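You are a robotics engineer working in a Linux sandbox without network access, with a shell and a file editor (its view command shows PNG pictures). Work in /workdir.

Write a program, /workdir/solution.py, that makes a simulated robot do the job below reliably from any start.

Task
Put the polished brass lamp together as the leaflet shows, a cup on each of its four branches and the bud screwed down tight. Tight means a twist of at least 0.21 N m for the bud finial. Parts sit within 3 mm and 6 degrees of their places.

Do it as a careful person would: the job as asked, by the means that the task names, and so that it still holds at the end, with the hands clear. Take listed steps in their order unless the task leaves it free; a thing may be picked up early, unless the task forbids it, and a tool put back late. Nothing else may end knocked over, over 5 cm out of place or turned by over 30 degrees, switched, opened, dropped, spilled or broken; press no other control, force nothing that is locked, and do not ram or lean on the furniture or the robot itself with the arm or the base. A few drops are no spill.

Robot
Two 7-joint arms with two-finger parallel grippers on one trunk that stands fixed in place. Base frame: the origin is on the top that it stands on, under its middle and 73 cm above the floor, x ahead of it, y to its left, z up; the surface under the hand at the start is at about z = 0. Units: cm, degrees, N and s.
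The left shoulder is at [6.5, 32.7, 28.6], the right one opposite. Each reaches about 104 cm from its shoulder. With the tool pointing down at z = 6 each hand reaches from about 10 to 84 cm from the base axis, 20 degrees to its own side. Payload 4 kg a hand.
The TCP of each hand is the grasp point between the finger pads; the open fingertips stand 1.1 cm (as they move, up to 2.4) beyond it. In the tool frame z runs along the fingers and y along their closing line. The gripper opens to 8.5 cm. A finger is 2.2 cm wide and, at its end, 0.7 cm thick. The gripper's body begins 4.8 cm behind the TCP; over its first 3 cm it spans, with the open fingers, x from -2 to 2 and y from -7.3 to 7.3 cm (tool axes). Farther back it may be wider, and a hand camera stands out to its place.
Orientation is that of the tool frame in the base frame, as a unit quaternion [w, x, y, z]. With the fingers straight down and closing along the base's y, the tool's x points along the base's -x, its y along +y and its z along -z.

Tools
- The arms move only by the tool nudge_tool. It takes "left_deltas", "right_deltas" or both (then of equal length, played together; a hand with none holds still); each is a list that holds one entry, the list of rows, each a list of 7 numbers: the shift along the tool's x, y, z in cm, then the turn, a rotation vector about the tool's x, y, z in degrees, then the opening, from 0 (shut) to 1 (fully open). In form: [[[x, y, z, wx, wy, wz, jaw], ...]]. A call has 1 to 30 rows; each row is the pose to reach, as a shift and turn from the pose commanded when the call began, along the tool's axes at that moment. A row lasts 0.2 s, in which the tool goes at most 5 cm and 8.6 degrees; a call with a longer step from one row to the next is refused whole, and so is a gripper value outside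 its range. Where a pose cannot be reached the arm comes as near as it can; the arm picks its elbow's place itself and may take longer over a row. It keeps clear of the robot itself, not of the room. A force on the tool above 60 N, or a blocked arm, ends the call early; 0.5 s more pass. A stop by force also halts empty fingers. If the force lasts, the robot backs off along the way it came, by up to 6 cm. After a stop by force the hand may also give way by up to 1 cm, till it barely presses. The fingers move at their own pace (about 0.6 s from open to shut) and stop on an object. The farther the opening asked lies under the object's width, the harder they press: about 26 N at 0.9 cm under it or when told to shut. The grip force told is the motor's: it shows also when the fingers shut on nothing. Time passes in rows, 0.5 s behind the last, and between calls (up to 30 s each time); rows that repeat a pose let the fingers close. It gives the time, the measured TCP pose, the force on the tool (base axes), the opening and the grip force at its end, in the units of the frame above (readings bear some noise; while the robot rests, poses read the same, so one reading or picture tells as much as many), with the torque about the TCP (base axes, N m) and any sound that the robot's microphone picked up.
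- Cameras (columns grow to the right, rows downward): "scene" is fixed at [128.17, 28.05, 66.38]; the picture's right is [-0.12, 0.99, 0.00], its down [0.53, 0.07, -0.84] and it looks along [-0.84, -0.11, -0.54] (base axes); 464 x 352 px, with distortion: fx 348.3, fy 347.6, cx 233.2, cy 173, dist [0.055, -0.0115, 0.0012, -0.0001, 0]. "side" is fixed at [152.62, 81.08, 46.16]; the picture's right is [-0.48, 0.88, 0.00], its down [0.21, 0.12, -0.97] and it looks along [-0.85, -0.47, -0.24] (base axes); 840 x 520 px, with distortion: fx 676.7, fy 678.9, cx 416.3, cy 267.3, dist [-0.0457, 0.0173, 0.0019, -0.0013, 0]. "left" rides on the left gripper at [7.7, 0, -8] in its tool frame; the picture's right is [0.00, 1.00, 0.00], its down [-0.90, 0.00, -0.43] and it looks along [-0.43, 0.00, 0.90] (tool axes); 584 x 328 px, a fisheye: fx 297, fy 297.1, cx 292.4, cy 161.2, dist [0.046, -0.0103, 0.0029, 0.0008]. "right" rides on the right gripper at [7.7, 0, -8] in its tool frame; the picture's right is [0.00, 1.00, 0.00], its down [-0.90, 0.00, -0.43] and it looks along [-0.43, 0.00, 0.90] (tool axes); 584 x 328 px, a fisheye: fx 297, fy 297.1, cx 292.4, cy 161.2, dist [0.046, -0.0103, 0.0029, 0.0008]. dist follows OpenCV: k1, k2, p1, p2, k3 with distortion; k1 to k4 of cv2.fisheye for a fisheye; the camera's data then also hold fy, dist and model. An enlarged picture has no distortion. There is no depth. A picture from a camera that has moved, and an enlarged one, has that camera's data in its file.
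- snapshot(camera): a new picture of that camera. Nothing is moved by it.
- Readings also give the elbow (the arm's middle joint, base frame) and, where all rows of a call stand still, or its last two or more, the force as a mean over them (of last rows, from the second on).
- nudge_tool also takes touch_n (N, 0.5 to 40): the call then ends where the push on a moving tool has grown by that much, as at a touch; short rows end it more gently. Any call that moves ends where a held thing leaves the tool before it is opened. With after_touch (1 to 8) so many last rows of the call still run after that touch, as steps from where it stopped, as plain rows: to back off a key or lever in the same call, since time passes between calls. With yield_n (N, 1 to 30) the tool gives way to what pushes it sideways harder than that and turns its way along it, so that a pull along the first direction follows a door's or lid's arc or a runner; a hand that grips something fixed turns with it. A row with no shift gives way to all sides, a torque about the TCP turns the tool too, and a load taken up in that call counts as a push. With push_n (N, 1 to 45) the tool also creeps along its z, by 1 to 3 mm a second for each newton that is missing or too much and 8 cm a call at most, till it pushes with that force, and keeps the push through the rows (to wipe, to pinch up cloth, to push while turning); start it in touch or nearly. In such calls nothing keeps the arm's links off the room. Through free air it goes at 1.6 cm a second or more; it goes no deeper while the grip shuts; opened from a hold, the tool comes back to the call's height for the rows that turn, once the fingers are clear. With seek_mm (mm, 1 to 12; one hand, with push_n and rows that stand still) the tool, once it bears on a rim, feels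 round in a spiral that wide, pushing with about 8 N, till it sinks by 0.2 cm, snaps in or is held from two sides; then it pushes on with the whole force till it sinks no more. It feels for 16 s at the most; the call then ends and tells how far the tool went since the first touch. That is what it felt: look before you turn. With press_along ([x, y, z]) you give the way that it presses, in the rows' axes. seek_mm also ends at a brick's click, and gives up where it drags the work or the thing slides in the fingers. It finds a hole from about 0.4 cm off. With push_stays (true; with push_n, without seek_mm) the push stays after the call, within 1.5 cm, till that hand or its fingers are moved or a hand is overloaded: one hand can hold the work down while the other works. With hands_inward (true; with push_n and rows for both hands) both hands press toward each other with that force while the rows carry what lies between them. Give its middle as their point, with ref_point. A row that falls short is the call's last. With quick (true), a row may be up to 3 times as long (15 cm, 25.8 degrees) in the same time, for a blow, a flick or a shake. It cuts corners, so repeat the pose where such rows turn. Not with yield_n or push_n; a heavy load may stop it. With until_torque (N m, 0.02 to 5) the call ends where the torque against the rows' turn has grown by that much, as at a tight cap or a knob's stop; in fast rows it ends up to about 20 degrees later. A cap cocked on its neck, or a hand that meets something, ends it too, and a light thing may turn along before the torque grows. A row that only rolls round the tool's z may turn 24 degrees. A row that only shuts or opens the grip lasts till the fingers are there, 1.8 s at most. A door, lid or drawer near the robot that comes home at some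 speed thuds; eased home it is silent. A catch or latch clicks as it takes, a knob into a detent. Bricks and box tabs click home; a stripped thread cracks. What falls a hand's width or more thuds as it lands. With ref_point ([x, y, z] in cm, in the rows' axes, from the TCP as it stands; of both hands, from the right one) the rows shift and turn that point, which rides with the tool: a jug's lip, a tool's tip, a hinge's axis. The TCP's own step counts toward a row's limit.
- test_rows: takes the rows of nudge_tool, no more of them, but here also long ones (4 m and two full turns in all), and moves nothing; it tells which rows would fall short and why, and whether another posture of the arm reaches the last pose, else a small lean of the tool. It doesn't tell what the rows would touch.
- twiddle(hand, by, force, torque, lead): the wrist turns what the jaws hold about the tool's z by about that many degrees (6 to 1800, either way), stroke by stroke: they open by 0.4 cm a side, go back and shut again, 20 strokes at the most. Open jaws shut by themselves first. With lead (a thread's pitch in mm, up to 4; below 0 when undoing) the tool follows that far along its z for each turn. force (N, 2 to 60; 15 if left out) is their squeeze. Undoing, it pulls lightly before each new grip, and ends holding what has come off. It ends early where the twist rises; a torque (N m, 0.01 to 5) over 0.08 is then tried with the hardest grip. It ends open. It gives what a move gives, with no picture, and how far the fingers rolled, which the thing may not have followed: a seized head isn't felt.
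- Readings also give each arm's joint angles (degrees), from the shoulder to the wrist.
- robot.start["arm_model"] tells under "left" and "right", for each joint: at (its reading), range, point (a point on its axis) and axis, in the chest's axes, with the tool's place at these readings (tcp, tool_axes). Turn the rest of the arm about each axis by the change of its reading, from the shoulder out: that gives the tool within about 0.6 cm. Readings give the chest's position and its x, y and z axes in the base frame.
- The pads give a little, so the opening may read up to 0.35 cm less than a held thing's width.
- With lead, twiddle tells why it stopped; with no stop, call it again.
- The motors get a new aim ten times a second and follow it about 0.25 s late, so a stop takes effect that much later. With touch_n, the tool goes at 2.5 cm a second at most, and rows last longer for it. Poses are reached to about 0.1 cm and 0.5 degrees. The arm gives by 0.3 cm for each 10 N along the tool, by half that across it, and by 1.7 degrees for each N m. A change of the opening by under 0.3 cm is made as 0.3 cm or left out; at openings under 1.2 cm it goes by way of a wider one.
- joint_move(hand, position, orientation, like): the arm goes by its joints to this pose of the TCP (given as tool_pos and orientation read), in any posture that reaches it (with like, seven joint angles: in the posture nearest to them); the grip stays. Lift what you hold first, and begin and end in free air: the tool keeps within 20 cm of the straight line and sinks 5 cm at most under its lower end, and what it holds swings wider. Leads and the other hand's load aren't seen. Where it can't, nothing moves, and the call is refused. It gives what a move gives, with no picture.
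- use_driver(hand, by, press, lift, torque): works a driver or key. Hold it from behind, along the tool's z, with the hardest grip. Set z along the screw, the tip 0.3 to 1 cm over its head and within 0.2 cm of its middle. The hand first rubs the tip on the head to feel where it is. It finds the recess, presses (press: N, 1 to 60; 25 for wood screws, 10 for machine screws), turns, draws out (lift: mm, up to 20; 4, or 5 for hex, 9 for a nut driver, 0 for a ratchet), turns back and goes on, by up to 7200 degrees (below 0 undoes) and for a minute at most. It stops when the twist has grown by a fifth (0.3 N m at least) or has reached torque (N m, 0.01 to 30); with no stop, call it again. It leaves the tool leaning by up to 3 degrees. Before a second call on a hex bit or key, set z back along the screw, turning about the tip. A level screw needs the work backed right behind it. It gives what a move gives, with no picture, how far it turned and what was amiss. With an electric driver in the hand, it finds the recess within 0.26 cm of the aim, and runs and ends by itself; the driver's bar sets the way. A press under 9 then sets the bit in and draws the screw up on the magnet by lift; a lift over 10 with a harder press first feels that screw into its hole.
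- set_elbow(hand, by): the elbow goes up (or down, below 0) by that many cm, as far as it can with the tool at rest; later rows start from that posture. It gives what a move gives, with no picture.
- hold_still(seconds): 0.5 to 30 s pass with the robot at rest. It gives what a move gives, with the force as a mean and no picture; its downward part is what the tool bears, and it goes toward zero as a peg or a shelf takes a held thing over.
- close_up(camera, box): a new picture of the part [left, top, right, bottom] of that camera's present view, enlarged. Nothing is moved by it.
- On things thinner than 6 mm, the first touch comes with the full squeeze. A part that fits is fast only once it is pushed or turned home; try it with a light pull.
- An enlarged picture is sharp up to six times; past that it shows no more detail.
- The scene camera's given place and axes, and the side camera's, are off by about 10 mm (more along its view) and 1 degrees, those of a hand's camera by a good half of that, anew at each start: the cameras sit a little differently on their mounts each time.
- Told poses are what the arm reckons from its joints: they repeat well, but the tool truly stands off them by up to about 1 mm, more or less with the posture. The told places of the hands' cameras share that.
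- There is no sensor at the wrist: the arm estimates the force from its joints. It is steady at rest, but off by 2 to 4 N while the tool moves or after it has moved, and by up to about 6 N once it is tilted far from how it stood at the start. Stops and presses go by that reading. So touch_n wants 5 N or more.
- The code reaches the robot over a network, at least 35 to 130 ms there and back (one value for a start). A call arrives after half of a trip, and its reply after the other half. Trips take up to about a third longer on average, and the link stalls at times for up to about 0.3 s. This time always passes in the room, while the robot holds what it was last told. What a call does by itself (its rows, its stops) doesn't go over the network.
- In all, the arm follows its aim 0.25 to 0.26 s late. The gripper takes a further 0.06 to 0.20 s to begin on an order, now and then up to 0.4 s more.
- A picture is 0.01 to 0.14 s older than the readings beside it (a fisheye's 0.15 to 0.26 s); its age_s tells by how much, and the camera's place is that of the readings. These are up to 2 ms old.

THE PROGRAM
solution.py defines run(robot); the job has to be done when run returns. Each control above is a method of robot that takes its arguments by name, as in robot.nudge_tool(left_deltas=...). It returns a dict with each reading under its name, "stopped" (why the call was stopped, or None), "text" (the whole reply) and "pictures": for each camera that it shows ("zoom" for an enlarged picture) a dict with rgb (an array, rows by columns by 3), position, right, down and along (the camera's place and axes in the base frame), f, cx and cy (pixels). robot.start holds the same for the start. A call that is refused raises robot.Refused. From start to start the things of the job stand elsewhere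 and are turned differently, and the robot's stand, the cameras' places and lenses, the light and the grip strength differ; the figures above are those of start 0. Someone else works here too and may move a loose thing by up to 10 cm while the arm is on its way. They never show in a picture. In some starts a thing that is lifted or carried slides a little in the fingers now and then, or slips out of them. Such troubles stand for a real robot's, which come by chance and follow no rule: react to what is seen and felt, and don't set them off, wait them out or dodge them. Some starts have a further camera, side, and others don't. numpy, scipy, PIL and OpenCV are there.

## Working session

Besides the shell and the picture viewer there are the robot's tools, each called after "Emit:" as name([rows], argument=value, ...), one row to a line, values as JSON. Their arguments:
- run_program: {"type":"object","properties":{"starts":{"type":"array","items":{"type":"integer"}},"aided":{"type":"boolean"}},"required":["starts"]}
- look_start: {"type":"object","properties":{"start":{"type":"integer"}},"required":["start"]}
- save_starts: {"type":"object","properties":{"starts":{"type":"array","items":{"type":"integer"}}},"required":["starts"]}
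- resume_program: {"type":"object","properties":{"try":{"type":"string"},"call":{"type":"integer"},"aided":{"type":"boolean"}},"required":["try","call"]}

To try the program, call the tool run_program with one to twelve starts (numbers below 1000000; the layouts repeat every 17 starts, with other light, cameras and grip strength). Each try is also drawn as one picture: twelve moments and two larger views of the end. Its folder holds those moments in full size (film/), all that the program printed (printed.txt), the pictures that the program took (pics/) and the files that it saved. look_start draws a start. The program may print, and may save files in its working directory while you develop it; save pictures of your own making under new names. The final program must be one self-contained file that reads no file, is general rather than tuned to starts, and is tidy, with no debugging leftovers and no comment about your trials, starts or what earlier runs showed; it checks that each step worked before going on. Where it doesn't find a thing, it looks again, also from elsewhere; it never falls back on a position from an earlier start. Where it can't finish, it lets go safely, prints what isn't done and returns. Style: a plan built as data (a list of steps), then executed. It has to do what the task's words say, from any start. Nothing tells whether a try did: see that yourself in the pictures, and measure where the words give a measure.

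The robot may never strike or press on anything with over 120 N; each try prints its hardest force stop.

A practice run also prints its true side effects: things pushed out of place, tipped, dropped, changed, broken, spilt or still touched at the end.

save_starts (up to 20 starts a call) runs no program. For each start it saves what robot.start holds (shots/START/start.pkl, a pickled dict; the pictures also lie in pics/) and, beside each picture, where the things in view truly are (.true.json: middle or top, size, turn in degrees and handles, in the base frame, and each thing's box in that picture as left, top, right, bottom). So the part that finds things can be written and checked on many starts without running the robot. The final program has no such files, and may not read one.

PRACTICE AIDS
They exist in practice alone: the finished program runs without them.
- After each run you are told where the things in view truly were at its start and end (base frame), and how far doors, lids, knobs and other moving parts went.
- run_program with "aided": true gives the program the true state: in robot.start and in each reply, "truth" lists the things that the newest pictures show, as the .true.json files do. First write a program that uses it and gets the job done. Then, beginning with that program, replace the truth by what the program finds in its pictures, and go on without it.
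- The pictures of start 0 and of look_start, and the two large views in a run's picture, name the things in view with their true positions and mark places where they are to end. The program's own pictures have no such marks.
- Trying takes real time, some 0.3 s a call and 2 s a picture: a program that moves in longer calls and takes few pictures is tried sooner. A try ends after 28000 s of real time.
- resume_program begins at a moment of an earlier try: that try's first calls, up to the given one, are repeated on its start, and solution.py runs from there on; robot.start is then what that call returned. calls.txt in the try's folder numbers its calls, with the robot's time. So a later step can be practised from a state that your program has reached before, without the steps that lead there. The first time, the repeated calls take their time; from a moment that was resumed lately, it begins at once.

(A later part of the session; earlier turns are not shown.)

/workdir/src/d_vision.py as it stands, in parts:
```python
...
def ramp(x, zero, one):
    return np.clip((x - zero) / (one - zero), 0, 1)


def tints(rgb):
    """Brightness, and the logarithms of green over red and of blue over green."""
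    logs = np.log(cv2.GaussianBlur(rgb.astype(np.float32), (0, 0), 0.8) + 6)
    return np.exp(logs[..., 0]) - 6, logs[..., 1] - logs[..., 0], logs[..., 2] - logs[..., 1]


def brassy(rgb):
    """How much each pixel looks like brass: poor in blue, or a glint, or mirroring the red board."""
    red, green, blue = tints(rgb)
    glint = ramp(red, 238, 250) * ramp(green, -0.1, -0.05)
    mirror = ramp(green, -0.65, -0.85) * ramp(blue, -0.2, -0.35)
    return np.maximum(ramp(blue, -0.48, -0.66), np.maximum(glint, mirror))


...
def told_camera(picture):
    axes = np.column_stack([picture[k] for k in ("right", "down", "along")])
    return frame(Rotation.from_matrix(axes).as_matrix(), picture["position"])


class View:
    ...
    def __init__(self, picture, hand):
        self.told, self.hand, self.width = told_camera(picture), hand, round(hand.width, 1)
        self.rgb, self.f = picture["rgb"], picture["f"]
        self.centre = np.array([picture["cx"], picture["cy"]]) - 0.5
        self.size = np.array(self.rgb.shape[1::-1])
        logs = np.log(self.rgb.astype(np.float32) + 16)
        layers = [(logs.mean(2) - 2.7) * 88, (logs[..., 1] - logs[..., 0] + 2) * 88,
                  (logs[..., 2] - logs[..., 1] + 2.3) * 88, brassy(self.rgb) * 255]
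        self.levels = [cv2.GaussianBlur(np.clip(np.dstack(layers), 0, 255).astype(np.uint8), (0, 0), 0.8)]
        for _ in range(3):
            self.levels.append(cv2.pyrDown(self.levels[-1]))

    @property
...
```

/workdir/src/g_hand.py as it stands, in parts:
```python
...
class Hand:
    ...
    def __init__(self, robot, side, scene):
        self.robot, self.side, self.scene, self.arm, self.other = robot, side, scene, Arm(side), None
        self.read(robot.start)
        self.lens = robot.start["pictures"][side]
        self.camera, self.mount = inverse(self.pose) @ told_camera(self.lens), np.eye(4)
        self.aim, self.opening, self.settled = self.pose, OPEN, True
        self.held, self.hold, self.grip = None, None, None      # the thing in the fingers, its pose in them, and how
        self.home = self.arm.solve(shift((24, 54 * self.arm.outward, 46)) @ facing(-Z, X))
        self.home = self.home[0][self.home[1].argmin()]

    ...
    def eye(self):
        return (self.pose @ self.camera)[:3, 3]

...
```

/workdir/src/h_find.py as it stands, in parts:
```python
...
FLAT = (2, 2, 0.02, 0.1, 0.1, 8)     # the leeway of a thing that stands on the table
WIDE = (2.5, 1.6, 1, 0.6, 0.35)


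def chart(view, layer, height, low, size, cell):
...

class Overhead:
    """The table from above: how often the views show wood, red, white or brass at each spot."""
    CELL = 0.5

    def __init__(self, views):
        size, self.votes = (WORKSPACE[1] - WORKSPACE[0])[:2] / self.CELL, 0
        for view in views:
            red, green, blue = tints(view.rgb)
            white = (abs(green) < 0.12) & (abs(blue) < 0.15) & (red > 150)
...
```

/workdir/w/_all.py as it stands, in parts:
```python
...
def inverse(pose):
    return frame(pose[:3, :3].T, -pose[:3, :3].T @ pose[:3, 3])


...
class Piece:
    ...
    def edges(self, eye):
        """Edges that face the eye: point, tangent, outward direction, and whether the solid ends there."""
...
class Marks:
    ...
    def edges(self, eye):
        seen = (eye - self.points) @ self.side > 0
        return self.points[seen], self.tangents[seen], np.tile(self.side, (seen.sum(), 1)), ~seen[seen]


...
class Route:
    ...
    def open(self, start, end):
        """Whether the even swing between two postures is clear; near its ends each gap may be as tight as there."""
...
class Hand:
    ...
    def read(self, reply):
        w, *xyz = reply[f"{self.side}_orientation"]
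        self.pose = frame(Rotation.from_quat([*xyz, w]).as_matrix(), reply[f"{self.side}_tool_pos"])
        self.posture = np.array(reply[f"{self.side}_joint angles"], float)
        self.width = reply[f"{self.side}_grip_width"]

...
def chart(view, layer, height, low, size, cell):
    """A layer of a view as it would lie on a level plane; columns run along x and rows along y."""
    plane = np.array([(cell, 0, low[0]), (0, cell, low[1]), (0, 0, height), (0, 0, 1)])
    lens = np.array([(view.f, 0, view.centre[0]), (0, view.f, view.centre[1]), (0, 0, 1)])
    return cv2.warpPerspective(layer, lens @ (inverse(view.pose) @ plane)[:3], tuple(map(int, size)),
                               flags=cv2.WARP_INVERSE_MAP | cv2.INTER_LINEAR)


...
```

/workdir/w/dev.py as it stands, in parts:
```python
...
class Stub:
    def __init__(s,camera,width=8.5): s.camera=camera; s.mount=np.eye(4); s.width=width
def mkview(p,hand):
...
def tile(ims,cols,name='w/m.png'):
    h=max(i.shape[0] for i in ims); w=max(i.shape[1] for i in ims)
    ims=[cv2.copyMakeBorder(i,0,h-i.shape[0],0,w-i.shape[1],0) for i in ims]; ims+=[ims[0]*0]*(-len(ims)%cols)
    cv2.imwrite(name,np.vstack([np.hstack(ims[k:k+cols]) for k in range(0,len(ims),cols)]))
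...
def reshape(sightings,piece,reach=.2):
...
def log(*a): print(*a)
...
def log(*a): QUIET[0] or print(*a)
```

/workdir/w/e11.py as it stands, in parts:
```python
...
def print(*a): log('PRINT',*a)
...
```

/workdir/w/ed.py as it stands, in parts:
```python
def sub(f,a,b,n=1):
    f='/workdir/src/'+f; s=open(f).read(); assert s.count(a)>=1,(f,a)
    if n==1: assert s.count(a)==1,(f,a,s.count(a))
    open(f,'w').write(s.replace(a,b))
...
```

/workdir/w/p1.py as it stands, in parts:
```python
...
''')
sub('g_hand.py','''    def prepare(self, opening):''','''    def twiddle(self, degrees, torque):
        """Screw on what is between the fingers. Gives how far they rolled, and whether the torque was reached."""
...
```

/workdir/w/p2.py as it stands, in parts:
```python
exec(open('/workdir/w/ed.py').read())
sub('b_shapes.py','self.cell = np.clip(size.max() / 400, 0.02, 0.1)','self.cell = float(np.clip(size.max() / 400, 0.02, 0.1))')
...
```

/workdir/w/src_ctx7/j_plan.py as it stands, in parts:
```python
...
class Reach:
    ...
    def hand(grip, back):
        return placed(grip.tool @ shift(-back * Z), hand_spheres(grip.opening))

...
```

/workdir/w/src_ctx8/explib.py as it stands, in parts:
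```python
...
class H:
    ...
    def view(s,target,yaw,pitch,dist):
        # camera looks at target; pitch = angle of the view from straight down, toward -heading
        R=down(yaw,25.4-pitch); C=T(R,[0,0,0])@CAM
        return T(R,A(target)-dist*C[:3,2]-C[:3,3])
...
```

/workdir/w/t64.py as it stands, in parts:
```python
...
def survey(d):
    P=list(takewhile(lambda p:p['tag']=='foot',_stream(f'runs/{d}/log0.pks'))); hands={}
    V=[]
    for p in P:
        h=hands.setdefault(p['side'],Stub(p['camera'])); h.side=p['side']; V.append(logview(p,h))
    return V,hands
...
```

View /workdir/w/m.png

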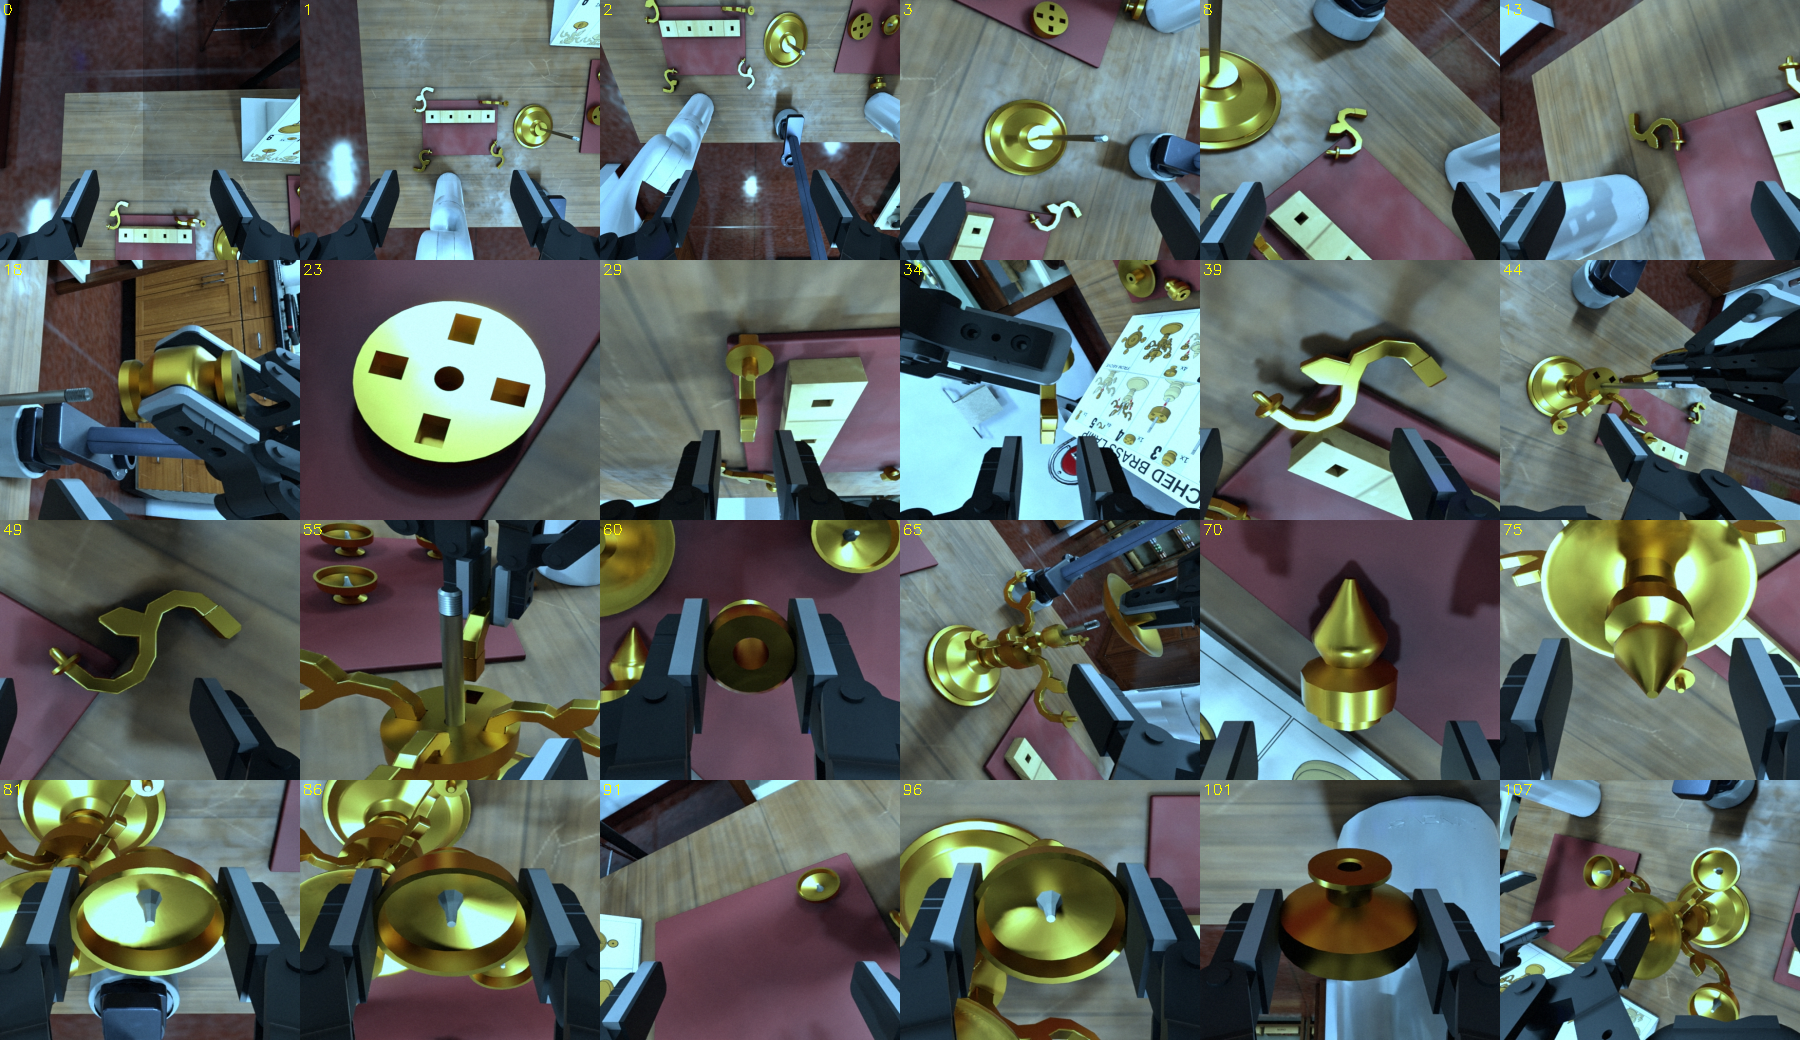

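View /workdir/w/m2.png

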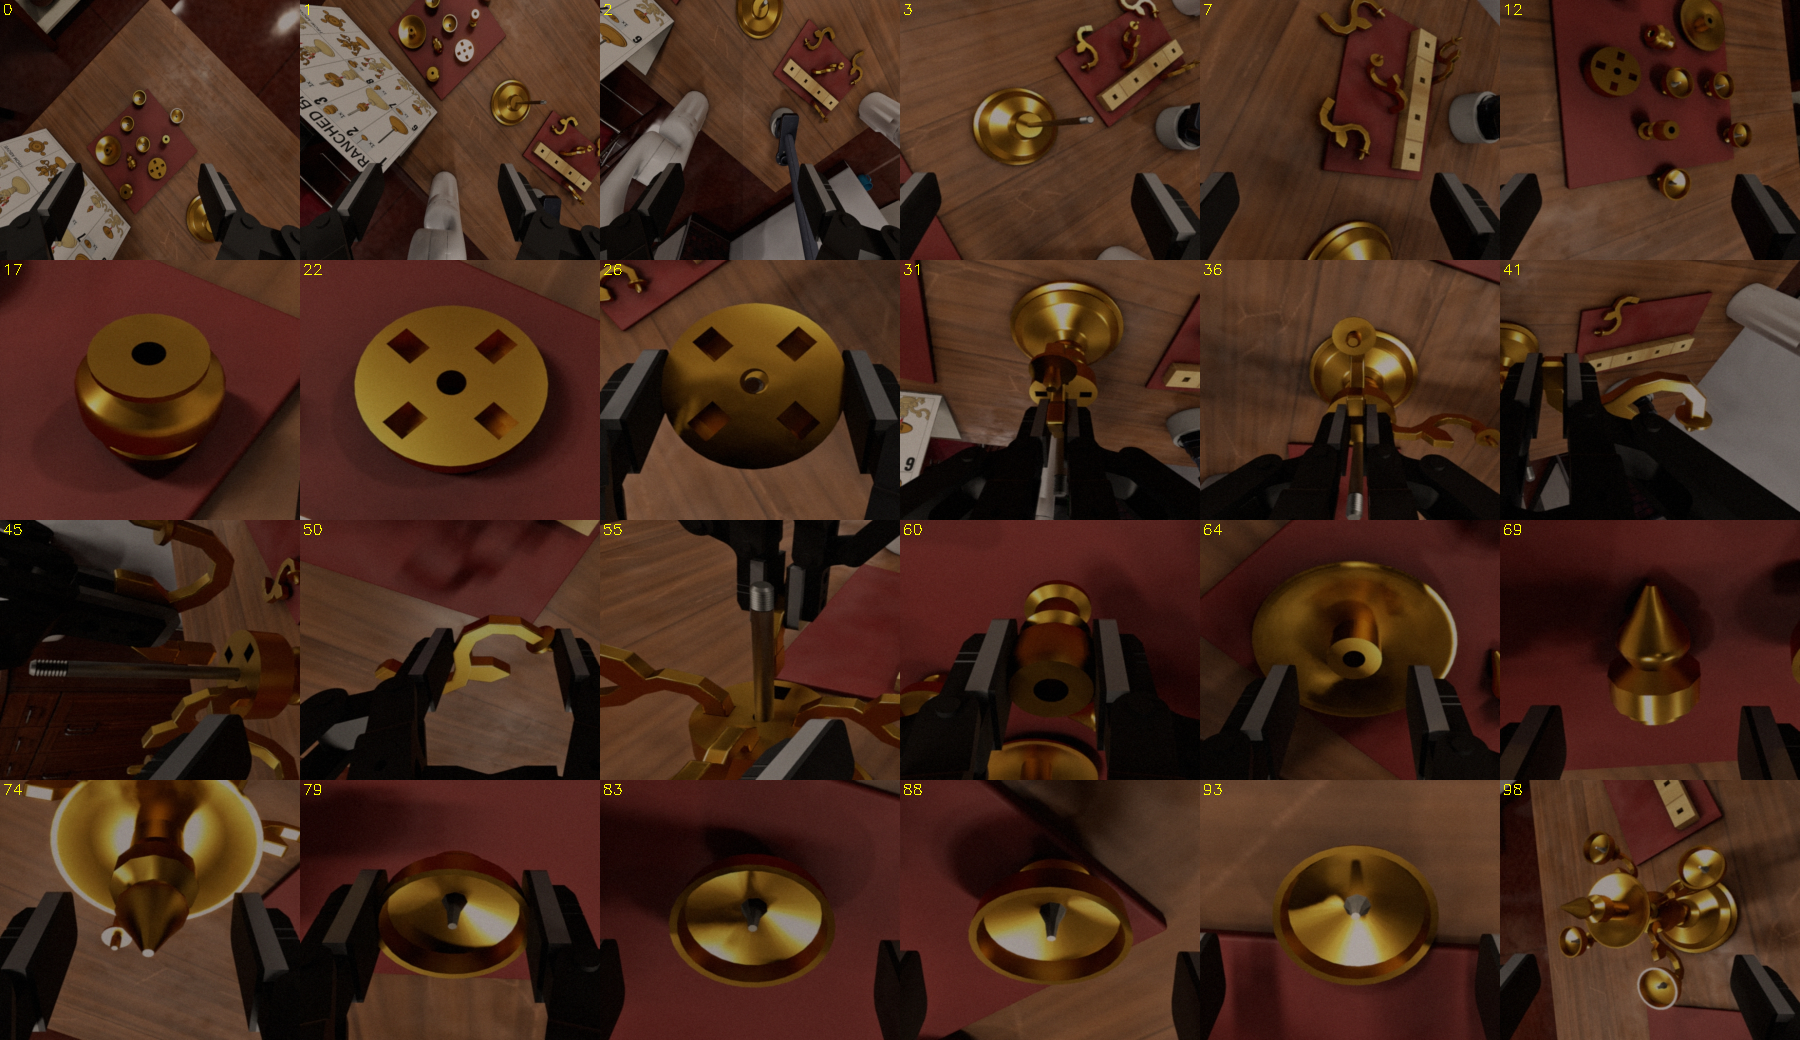

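```bash
cd /workdir && cat w/devtail.py | cut -c1-260; cat w/ed.py; cat w/build.sh; ls runs | tr '\n' ' '; du -sh runs; df -h . | tail -1
```

```text
# ---- development logging (not part of the final program)
import pickle as _pk, time as _tm
np.set_printoptions(suppress=True, linewidth=200, precision=2)
_F=open('trace.txt','w',buffering=1)
def log(*a): _F.write(' '.join(map(str,a))+'\n')
_LOG=[]; _T0=_tm.time(); TAG=['']
_vi=View.__init__
def _vinit(self,picture,hand):
    _vi(self,picture,hand); self.n=len(_LOG); _LOG.append(0)
    _store(dict({k:v for k,v in picture.items() if k!='rgb'},png=cv2.imencode('.jpg',picture['rgb'][:,:,::-1],[cv2.IMWRITE_JPEG_QUALITY,98,cv2.IMWRITE_JPEG_SAMPLING_FACTOR,cv2.IMWRITE_JPEG_SAMPLING_FACTOR_444])[1],side=hand.side,w=hand.width,T=hand.pose,q=hand
        things=[(t.shape.name,t.pose) for t in hand.scene.things()],held=hand.held and (hand.held.shape.name,hand.hold)))
View.__init__=_vinit
def _store(d):
    with open('log%d.pks'%((len(_LOG)-1)//100),'ab') as f: _pk.dump(d,f)
def _save(): pass
def _pp(p): return '(%.2f %.2f %.2f) z[%.2f %.2f %.2f] x[%.2f %.2f %.2f]'%(*p[:3,3],*p[:3,2],*p[:3,0])
class _Robot:
    def __init__(s,r): s._r=r; s.start=r.start; s.Refused=r.Refused; s.n=0
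    def __getattr__(s,name):
        f=getattr(s._r,name)
        def g(**kw):
            s.n+=1
            try: r=f(**kw)
            except Exception as e:
                log('   #%d'%s.n,name,'REFUSED',e,{k:np.round(v,1).tolist() if isinstance(v,list) and name=='joint_move' else '' for k,v in kw.items()}); raise
            if name not in('close_up','snapshot','hold_still','test_rows'):
                side=kw.get('hand') or ('left' if 'left_deltas' in kw else 'right'); o={k:v for k,v in kw.items() if k not in('hand','position','orientation','like') and 'deltas' not in k}
                extra=np.round(kw[side+'_deltas'][0][-1],2).tolist() if name=='nudge_tool' else ''
                if name=='joint_move': extra='q %s dq %.0f'%(np.round(r[side+'_joint angles']).astype(int).tolist(),abs(np.array(r[side+'_joint angles'])-kw['like']).max())
                known=('clock','left','right','chest'); rest=' | '.join(l for l in r['text'].split('\n') if l and not l.startswith(known))
                log('   #%d %.0fs/%.0f'%(s.n,r['clock'],_tm.time()-_T0),name[:5],side[0],extra,o or '','->',r[side+'_tool_pos'],'F',r[side+'_wrist_force'],'w',r[side+'_grip_width'],rest.replace('the commanded pose now lies on the row\'s line, as far along as t
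            s.last=r; return r
        return g
_SH={s.name:s for s in (FOOT,STOUT,HUB,SLIM,DISH,BUD,CUP,BRANCH,LEAFLET,PARTS_BOARD,BRANCH_BOARD)}
_CK={}; _RESUME=None
def _checkpoint(job):
    if not job.built: return
    sc=job.scene; allt=sc.fixtures+sc.lamp+sc.loose; ix=lambda t: None if t is None else allt.index(t)
    gi=lambda h: h.held and grips(h.held.shape).index(h.grip)
    st=dict(things=[(t.shape.name,t.pose,t.berth,[ix(r) for r in t.riders],t.sure) for t in allt],counts=(len(sc.fixtures),len(sc.lamp)),table=sc.table.corners,floor=sc.floor,
        built={k:ix(t) for k,t in job.built.items()},failed=job.failed,
        hands=[dict(lens={k:v for k,v in h.lens.items() if k!='rgb'},size=h.lens['rgb'].shape,held=ix(h.held),grip=gi(h),**{k:getattr(h,k) for k in ('camera','mount','aim','opening','hold','posture')}) for h in job.hands])
    n=job.hands[0].robot.n; _CK[n]=st; log('CHECKPOINT',n); _pk.dump(_CK,open('ckpt.pkl','wb'))
def _restore(robot,st):
    robot.start=dict(robot.start,pictures={s:dict(h['lens'],rgb=np.zeros(h['size'],np.uint8)) for s,h in zip(('left','right'),st['hands'])})
    job=Job(robot); sc=job.scene; allt=[Thing(_SH[n],p,b,[],su) for n,p,b,r,su in st['things']]
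    for t,e in zip(allt,st['things']): t.riders=[allt[k] for k in e[3]]
    a,b=st['counts']; sc.fixtures,sc.lamp,sc.loose=allt[:a],allt[a:a+b],allt[a+b:]; sc.table=Outline(st['table']); sc.floor=st['floor']
    job.built={k:allt[i] for k,i in st['built'].items()}; job.failed=st['failed']
    for h,d in zip(job.hands,st['hands']):
        for k in ('camera','mount','aim','opening','hold'): setattr(h,k,d[k])
        if d['held'] is not None: h.held=allt[d['held']]; h.grip=grips(h.held.shape)[d['grip']]
    return job
def _job(robot):
    robot=_Robot(robot)
    if _RESUME is None: return robot,Job(robot)
    import base64
    n,st=_pk.loads(base64.b64decode(_RESUME)); robot.n=n
    r=robot._r.hold_still(seconds=.5); robot.n+=1; robot.start=r
    return robot,_restore(robot,st)
def brass_share(view, shape, pose, screens):
    eye=view.pose[:3,3]; pts=apply(pose,shape.skin[::4]); at=view.pixels(pts); keep=view.holds(at,2)
    for sh,p in [(view.fingers[0],view.pose@view.fingers[1]),*((t.shape,t.pose) for t in screens)]:
        b=inverse(p); keep[keep]=~sh.hides(apply(b,pts[keep]),apply(b,eye),.05)
    return view.sample(at[keep][None])[...,3].mean()/255 if keep.any() else 0
def hook(*a): pass
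def hook2(*a): pass
def sub(f,a,b,n=1):
    f='/workdir/src/'+f; s=open(f).read(); assert s.count(a)>=1,(f,a)
    if n==1: assert s.count(a)==1,(f,a,s.count(a))
    open(f,'w').write(s.replace(a,b))
def cut(f,a,b,new):
    "replace from the start of a up to the start of b (or the end)"
    f='/workdir/src/'+f; s=open(f).read(); i=s.index(a); j=s.index(b,i+1) if b else len(s)
    open(f,'w').write(s[:i]+new+s[j:])
#!/bin/bash
# build.sh [experiment file]: development build with logging; build.sh final: the final program
cd /workdir
if [ "$1" == final ]; then cat src/[a-z]_*.py | grep -v '#DEV$' > solution.py; else cat src/[a-z]_*.py w/devtail.py $1 > solution.py; fi
python -c "import ast;ast.parse(open('/workdir/solution.py').read())" && wc -l solution.py
002_start5 003_start5 004_start5 005_start6 006_start6 008_start8 009_start10 009_start13 009_start14 010_start0 010_start1 010_start2 010_start3 010_start4 010_start5 010_start6 010_start7 010_start8 011_start0 011_start1 011_start10 011_start13 011_start14 011_start2 011_start3 011_start4 011_start5 011_start7 011_start8 011_start9 012_start8 013_start11 013_start12 013_start15 013_start16 013_start6 014_start0 014_start6 014_start8 015_start6 016_start20 016_start25 017_start20 017_start25 018_start0 018_start11 018_start3 018_start5 018_start6 018_start8 019_start8 020_start0 021_start0 022_start12 022_start15 022_start16 022_start17 022_start18 022_start19 022_start21 022_start22 022_start24 022_start26 022_start27 022_start8 023_start8 024_start1 024_start10 024_start12 024_start15 024_start16 024_start2 024_start24 024_start3 024_start4 024_start5 024_start8 024_start9 025_start13 025_start14 025_start16 025_start2 025_start24 025_start3 025_start4 025_start8 025_start9 026_start102 026_start103 026_start104 026_start107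 026_start108 026_start109 026_start112 026_start113 026_start115 4.7G	runs
/dev/vda        252G  6.9G   75G   9% /
```

```bash
cd /workdir && cat > w/t68.py <<'E'
exec(open('/workdir/w/t64.py').read().split("if __name__")[0])
def wood_colour(views):
    colours = np.concatenate([chart(view, cv2.blur(view.rgb, (5, 5)), 0, (0, -35), (45, 70), 1) for view in views]).reshape(-1, 3)
    colours = colours[colours[:, 1] > 0.5 * np.percentile(colours[colours[:, 1] > 0, 1], 60)]
    hues = np.diff(np.log(colours + 6.0), axis=1)
    usual = np.ones(len(hues), bool); first=np.median(hues,0)
    for _ in range(4):
        usual = abs(hues - np.median(hues[usual], axis=0)).max(1) < 0.15
    return np.median(colours[usual], axis=0), usual.mean(), first
for d in sorted(glob.glob('runs/02[56]_start*')):
    try: V,hands=survey(d[5:])
    except Exception: continue
    W=[v for v in V if v.size[0]==1020][:6]; row=[]
    for s in ('left','right'):
        c,f,first=wood_colour([v for v in W if v.hand.side==s])
        row.append('%3.0f %3.0f %3.0f  %5.2f %5.2f (%2.0f%%) first %5.2f %5.2f'%(*c,*np.diff(np.log(c+6)),100*f,*first))
    print(d[5:].ljust(13),*row,sep=' | ')
E
OMP_NUM_THREADS=1 python w/t68.py
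```

```text
025_start13   | 153 110  79  -0.32 -0.31 (70%) first -0.31 -0.30 | 177 128  92  -0.31 -0.31 (72%) first -0.31 -0.30
025_start14   | 151 110  81  -0.30 -0.29 (66%) first -0.31 -0.28 | 153 112  81  -0.30 -0.30 (73%) first -0.30 -0.29
025_start16   | 150 107  78  -0.32 -0.30 (68%) first -0.34 -0.29 | 146 107  77  -0.30 -0.31 (65%) first -0.31 -0.29
025_start2    | 142 101  75  -0.32 -0.28 (71%) first -0.33 -0.27 | 144 100  74  -0.35 -0.28 (73%) first -0.34 -0.28
025_start24   | 167 117  89  -0.34 -0.26 (66%) first -0.35 -0.24 | 168 118  85  -0.34 -0.31 (59%) first -0.34 -0.30
025_start3    | 154 113  85  -0.30 -0.27 (68%) first -0.30 -0.27 | 148 109  82  -0.29 -0.27 (70%) first -0.30 -0.25
025_start4    | 159 118  88  -0.29 -0.28 (68%) first -0.29 -0.25 | 181 130  96  -0.32 -0.29 (69%) first -0.32 -0.29
025_start8    | 162 120  90  -0.29 -0.27 (72%) first -0.29 -0.25 | 155 108  77  -0.35 -0.32 (69%) first -0.35 -0.31
025_start9    | 163 117  87  -0.32 -0.28 (66%) first -0.32 -0.26 | 150 104  75  -0.35 -0.31 (58%) first -0.35 -0.28
026_start102  |  93  60  39  -0.41 -0.38 (73%) first -0.40 -0.37 | 138  95  66  -0.35 -0.34 (73%) first -0.36 -0.33
026_start103  | 123 139 136   0.12 -0.02 (68%) first  0.11 -0.01 | 170 125  94  -0.30 -0.27 (63%) first -0.29 -0.26
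026_start104  | 142  95  67  -0.38 -0.32 (71%) first -0.37 -0.33 | 145 104  75  -0.32 -0.31 (71%) first -0.32 -0.30
026_start107  | 149 113  88  -0.26 -0.24 (70%) first -0.26 -0.23 | 157 117  88  -0.28 -0.27 (66%) first -0.28 -0.27
026_start108  | 184 134  99  -0.31 -0.29 (66%) first -0.31 -0.28 | 166 117  83  -0.34 -0.32 (62%) first -0.34 -0.31
026_start109  | 176 132  99  -0.28 -0.27 (66%) first -0.28 -0.26 | 189 134  96  -0.33 -0.32 (57%) first -0.33 -0.30
026_start112  | 178 126  92  -0.33 -0.30 (68%) first -0.32 -0.28 | 151 107  75  -0.33 -0.33 (68%) first -0.32 -0.31
026_start113  | 155 115  86  -0.29 -0.27 (69%) first -0.29 -0.26 | 152 108  77  -0.33 -0.32 (61%) first -0.33 -0.30
026_start115  | 148 106  77  -0.32 -0.30 (70%) first -0.31 -0.29 | 167 119  87  -0.32 -0.30 (71%) first -0.33 -0.29
```

```bash
cd /workdir && cp -r src w/src_ctx9 && cat > w/p3.py <<'E'
exec(open('/workdir/w/ed.py').read())
sub('d_vision.py','''        self.size = np.array(self.rgb.shape[1::-1])
        logs = np.log(self.rgb.astype(np.float32) + 16)
''','''        self.size = np.array(self.rgb.shape[1::-1])
        self.develop()

    def develop(self):
        """Take out the camera's cast, except where it is over-exposed, and make the layers in which edges are sought."""
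        self.rgb = np.uint8(np.minimum(self.rgb * np.maximum(self.hand.gains, ramp(self.rgb, 155, 255)), 255).round())
        logs = np.log(self.rgb.astype(np.float32) + 16)
''')
sub('g_hand.py','''        self.camera, self.mount = inverse(self.pose) @ told_camera(self.lens), np.eye(4)
''','''        self.camera, self.mount, self.gains = inverse(self.pose) @ told_camera(self.lens), np.eye(4), np.ones(3)
''')
sub('h_find.py','''class Overhead:''','''def white_balance(views):
    """Gains of red, green and blue that give the table in front of the post the colour of its wood."""
    colours = np.concatenate([chart(view, view.rgb, 0, (0, -35), (45, 70), 1) for view in views]).reshape(-1, 3) + 1.0
    colours = colours[colours[:, 1] > 0.5 * np.percentile(colours[:, 1], 80)]
    hues = np.diff(np.log(colours), axis=1)
    rarity = abs(hues - np.median(hues, axis=0)).max(1)
    gains = WOOD / np.median(colours[rarity <= np.median(rarity)], axis=0)
    return gains / min(gains[1], 1)


class Overhead:''')
sub('h_find.py','''WIDE = (2.5, 1.6, 1, 0.6, 0.35)
''','''WIDE = (2.5, 1.6, 1, 0.6, 0.35)
WOOD = (158, 113, 82)                # the table's colour in a picture that is neither dark nor tinted
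''')
E
python w/p3.py && sed -i 's/s.camera=camera; s.mount=np.eye(4); s.width=width/s.camera=camera; s.mount=np.eye(4); s.width=width; s.gains=np.ones(3)/; s/hand.mount=p\[.mount.\]; hand.side=p\[.side.\]$/hand.mount=p["mount"]; hand.side=p["side"]; hand.gains=p.get("gains",np.ones(3))/' w/dev.py && grep -n "gains" w/dev.py | cut -c1-200 && cat > w/t69.py <<'E'
exec(open('/workdir/w/t64.py').read().split("if __name__")[0])
ims=[]
for d in sys.argv[1:]:
    V,hands=survey(d); W=[v for v in V if v.size[0]==1020][:6]
    for h in hands.values():
        own=[v for v in W if v.hand is h]; h.gains=white_balance(own); print(d,h.side,h.gains)
    for v in V: v.develop()
    ims+=[cv2.resize(v.rgb[:,:,::-1],(300,230),interpolation=cv2.INTER_AREA) for v in W]
    for v in W[:3]:
        r,g,b=tints(v.rgb); white=(abs(g)<.12)&(abs(b)<.15)&(r>150); wood=(abs(g+.33)<.14)&(abs(b+.3)<.14)&(r>45); red=(b-g>.45)&(r>50); br=(b<-.55)&(r>45)
        m=np.dstack([white,wood|white|br,red|white|br]).astype(np.uint8)*255
        ims.append(cv2.resize(m,(300,230),interpolation=cv2.INTER_AREA))
    ims+=[cv2.resize(np.dstack([np.uint8(brassy(v.rgb)*255)]*3),(300,230),interpolation=cv2.INTER_AREA) for v in W[:3]]
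tile(ims,6)
E
python w/t69.py 026_start102 026_start103
```

```text
7:    def __init__(s,camera,width=8.5): s.camera=camera; s.mount=np.eye(4); s.width=width; s.gains=np.ones(3)
82:    if hand is None: hand=Stub(p['camera']); hand.mount=p["mount"]; hand.side=p["side"]; hand.gains=p.get("gains",np.ones(3))
026_start102 left [1.663 1.823 2.   ]
026_start102 right [1.129 1.165 1.206]
026_start103 left [1.566 1.    0.742]
026_start103 right [1.038 1.    0.96 ]
```

View /workdir/w/m.png

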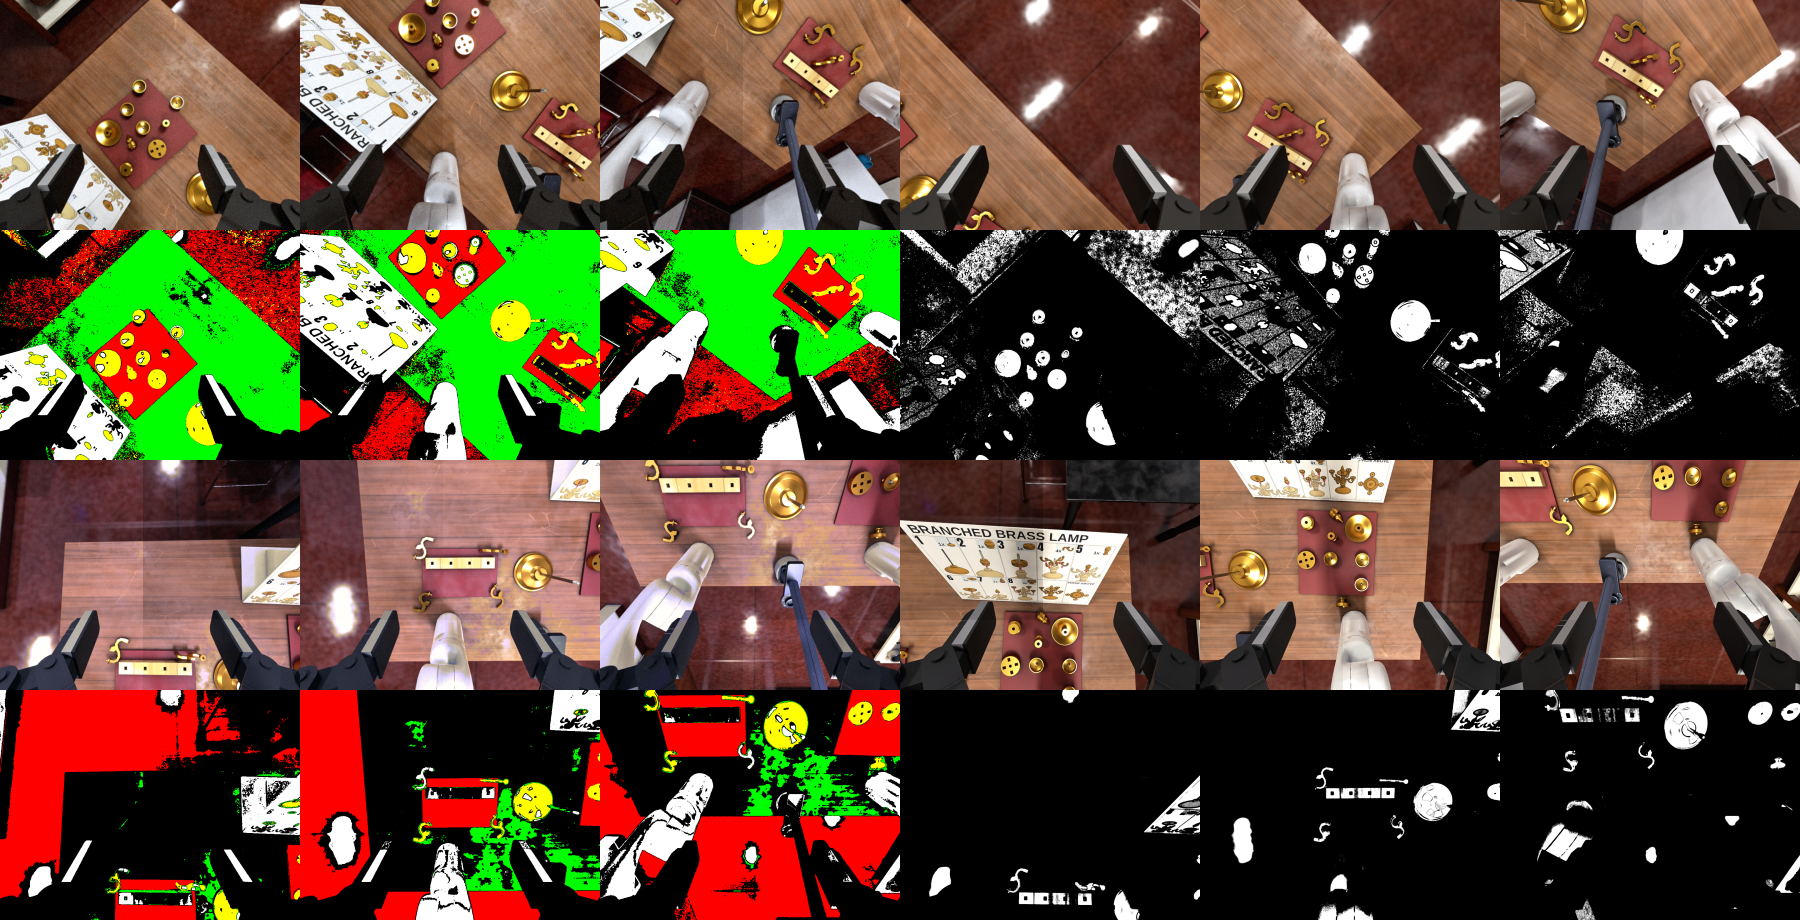

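```bash
cd /workdir && cat > w/p3.py <<'E'
exec(open('/workdir/w/ed.py').read())
sub('d_vision.py','''        """Take out the camera's cast, except where it is over-exposed, and make the layers in which edges are sought."""
        self.rgb = np.uint8(np.minimum(self.rgb * np.maximum(self.hand.gains, ramp(self.rgb, 155, 255)), 255).round())
''','''        """Take out the camera's cast, leaving over-exposed spots white, and make the layers for seeking edges."""
        levels = np.arange(256.0)[:, None, None]
        curves = np.minimum(levels * np.maximum(self.hand.gains, ramp(levels, 155, 255)), 255)
        self.rgb = cv2.LUT(self.rgb, np.uint8(curves.round()))
''')
E
python w/p3.py; python w/t69.py 026_start103 026_start109
```

```text
026_start103 left [1.566 1.    0.742]
026_start103 right [1.038 1.    0.96 ]
026_start109 left [1.051 1.    0.965]
026_start109 right [0.996 1.    1.017]
```

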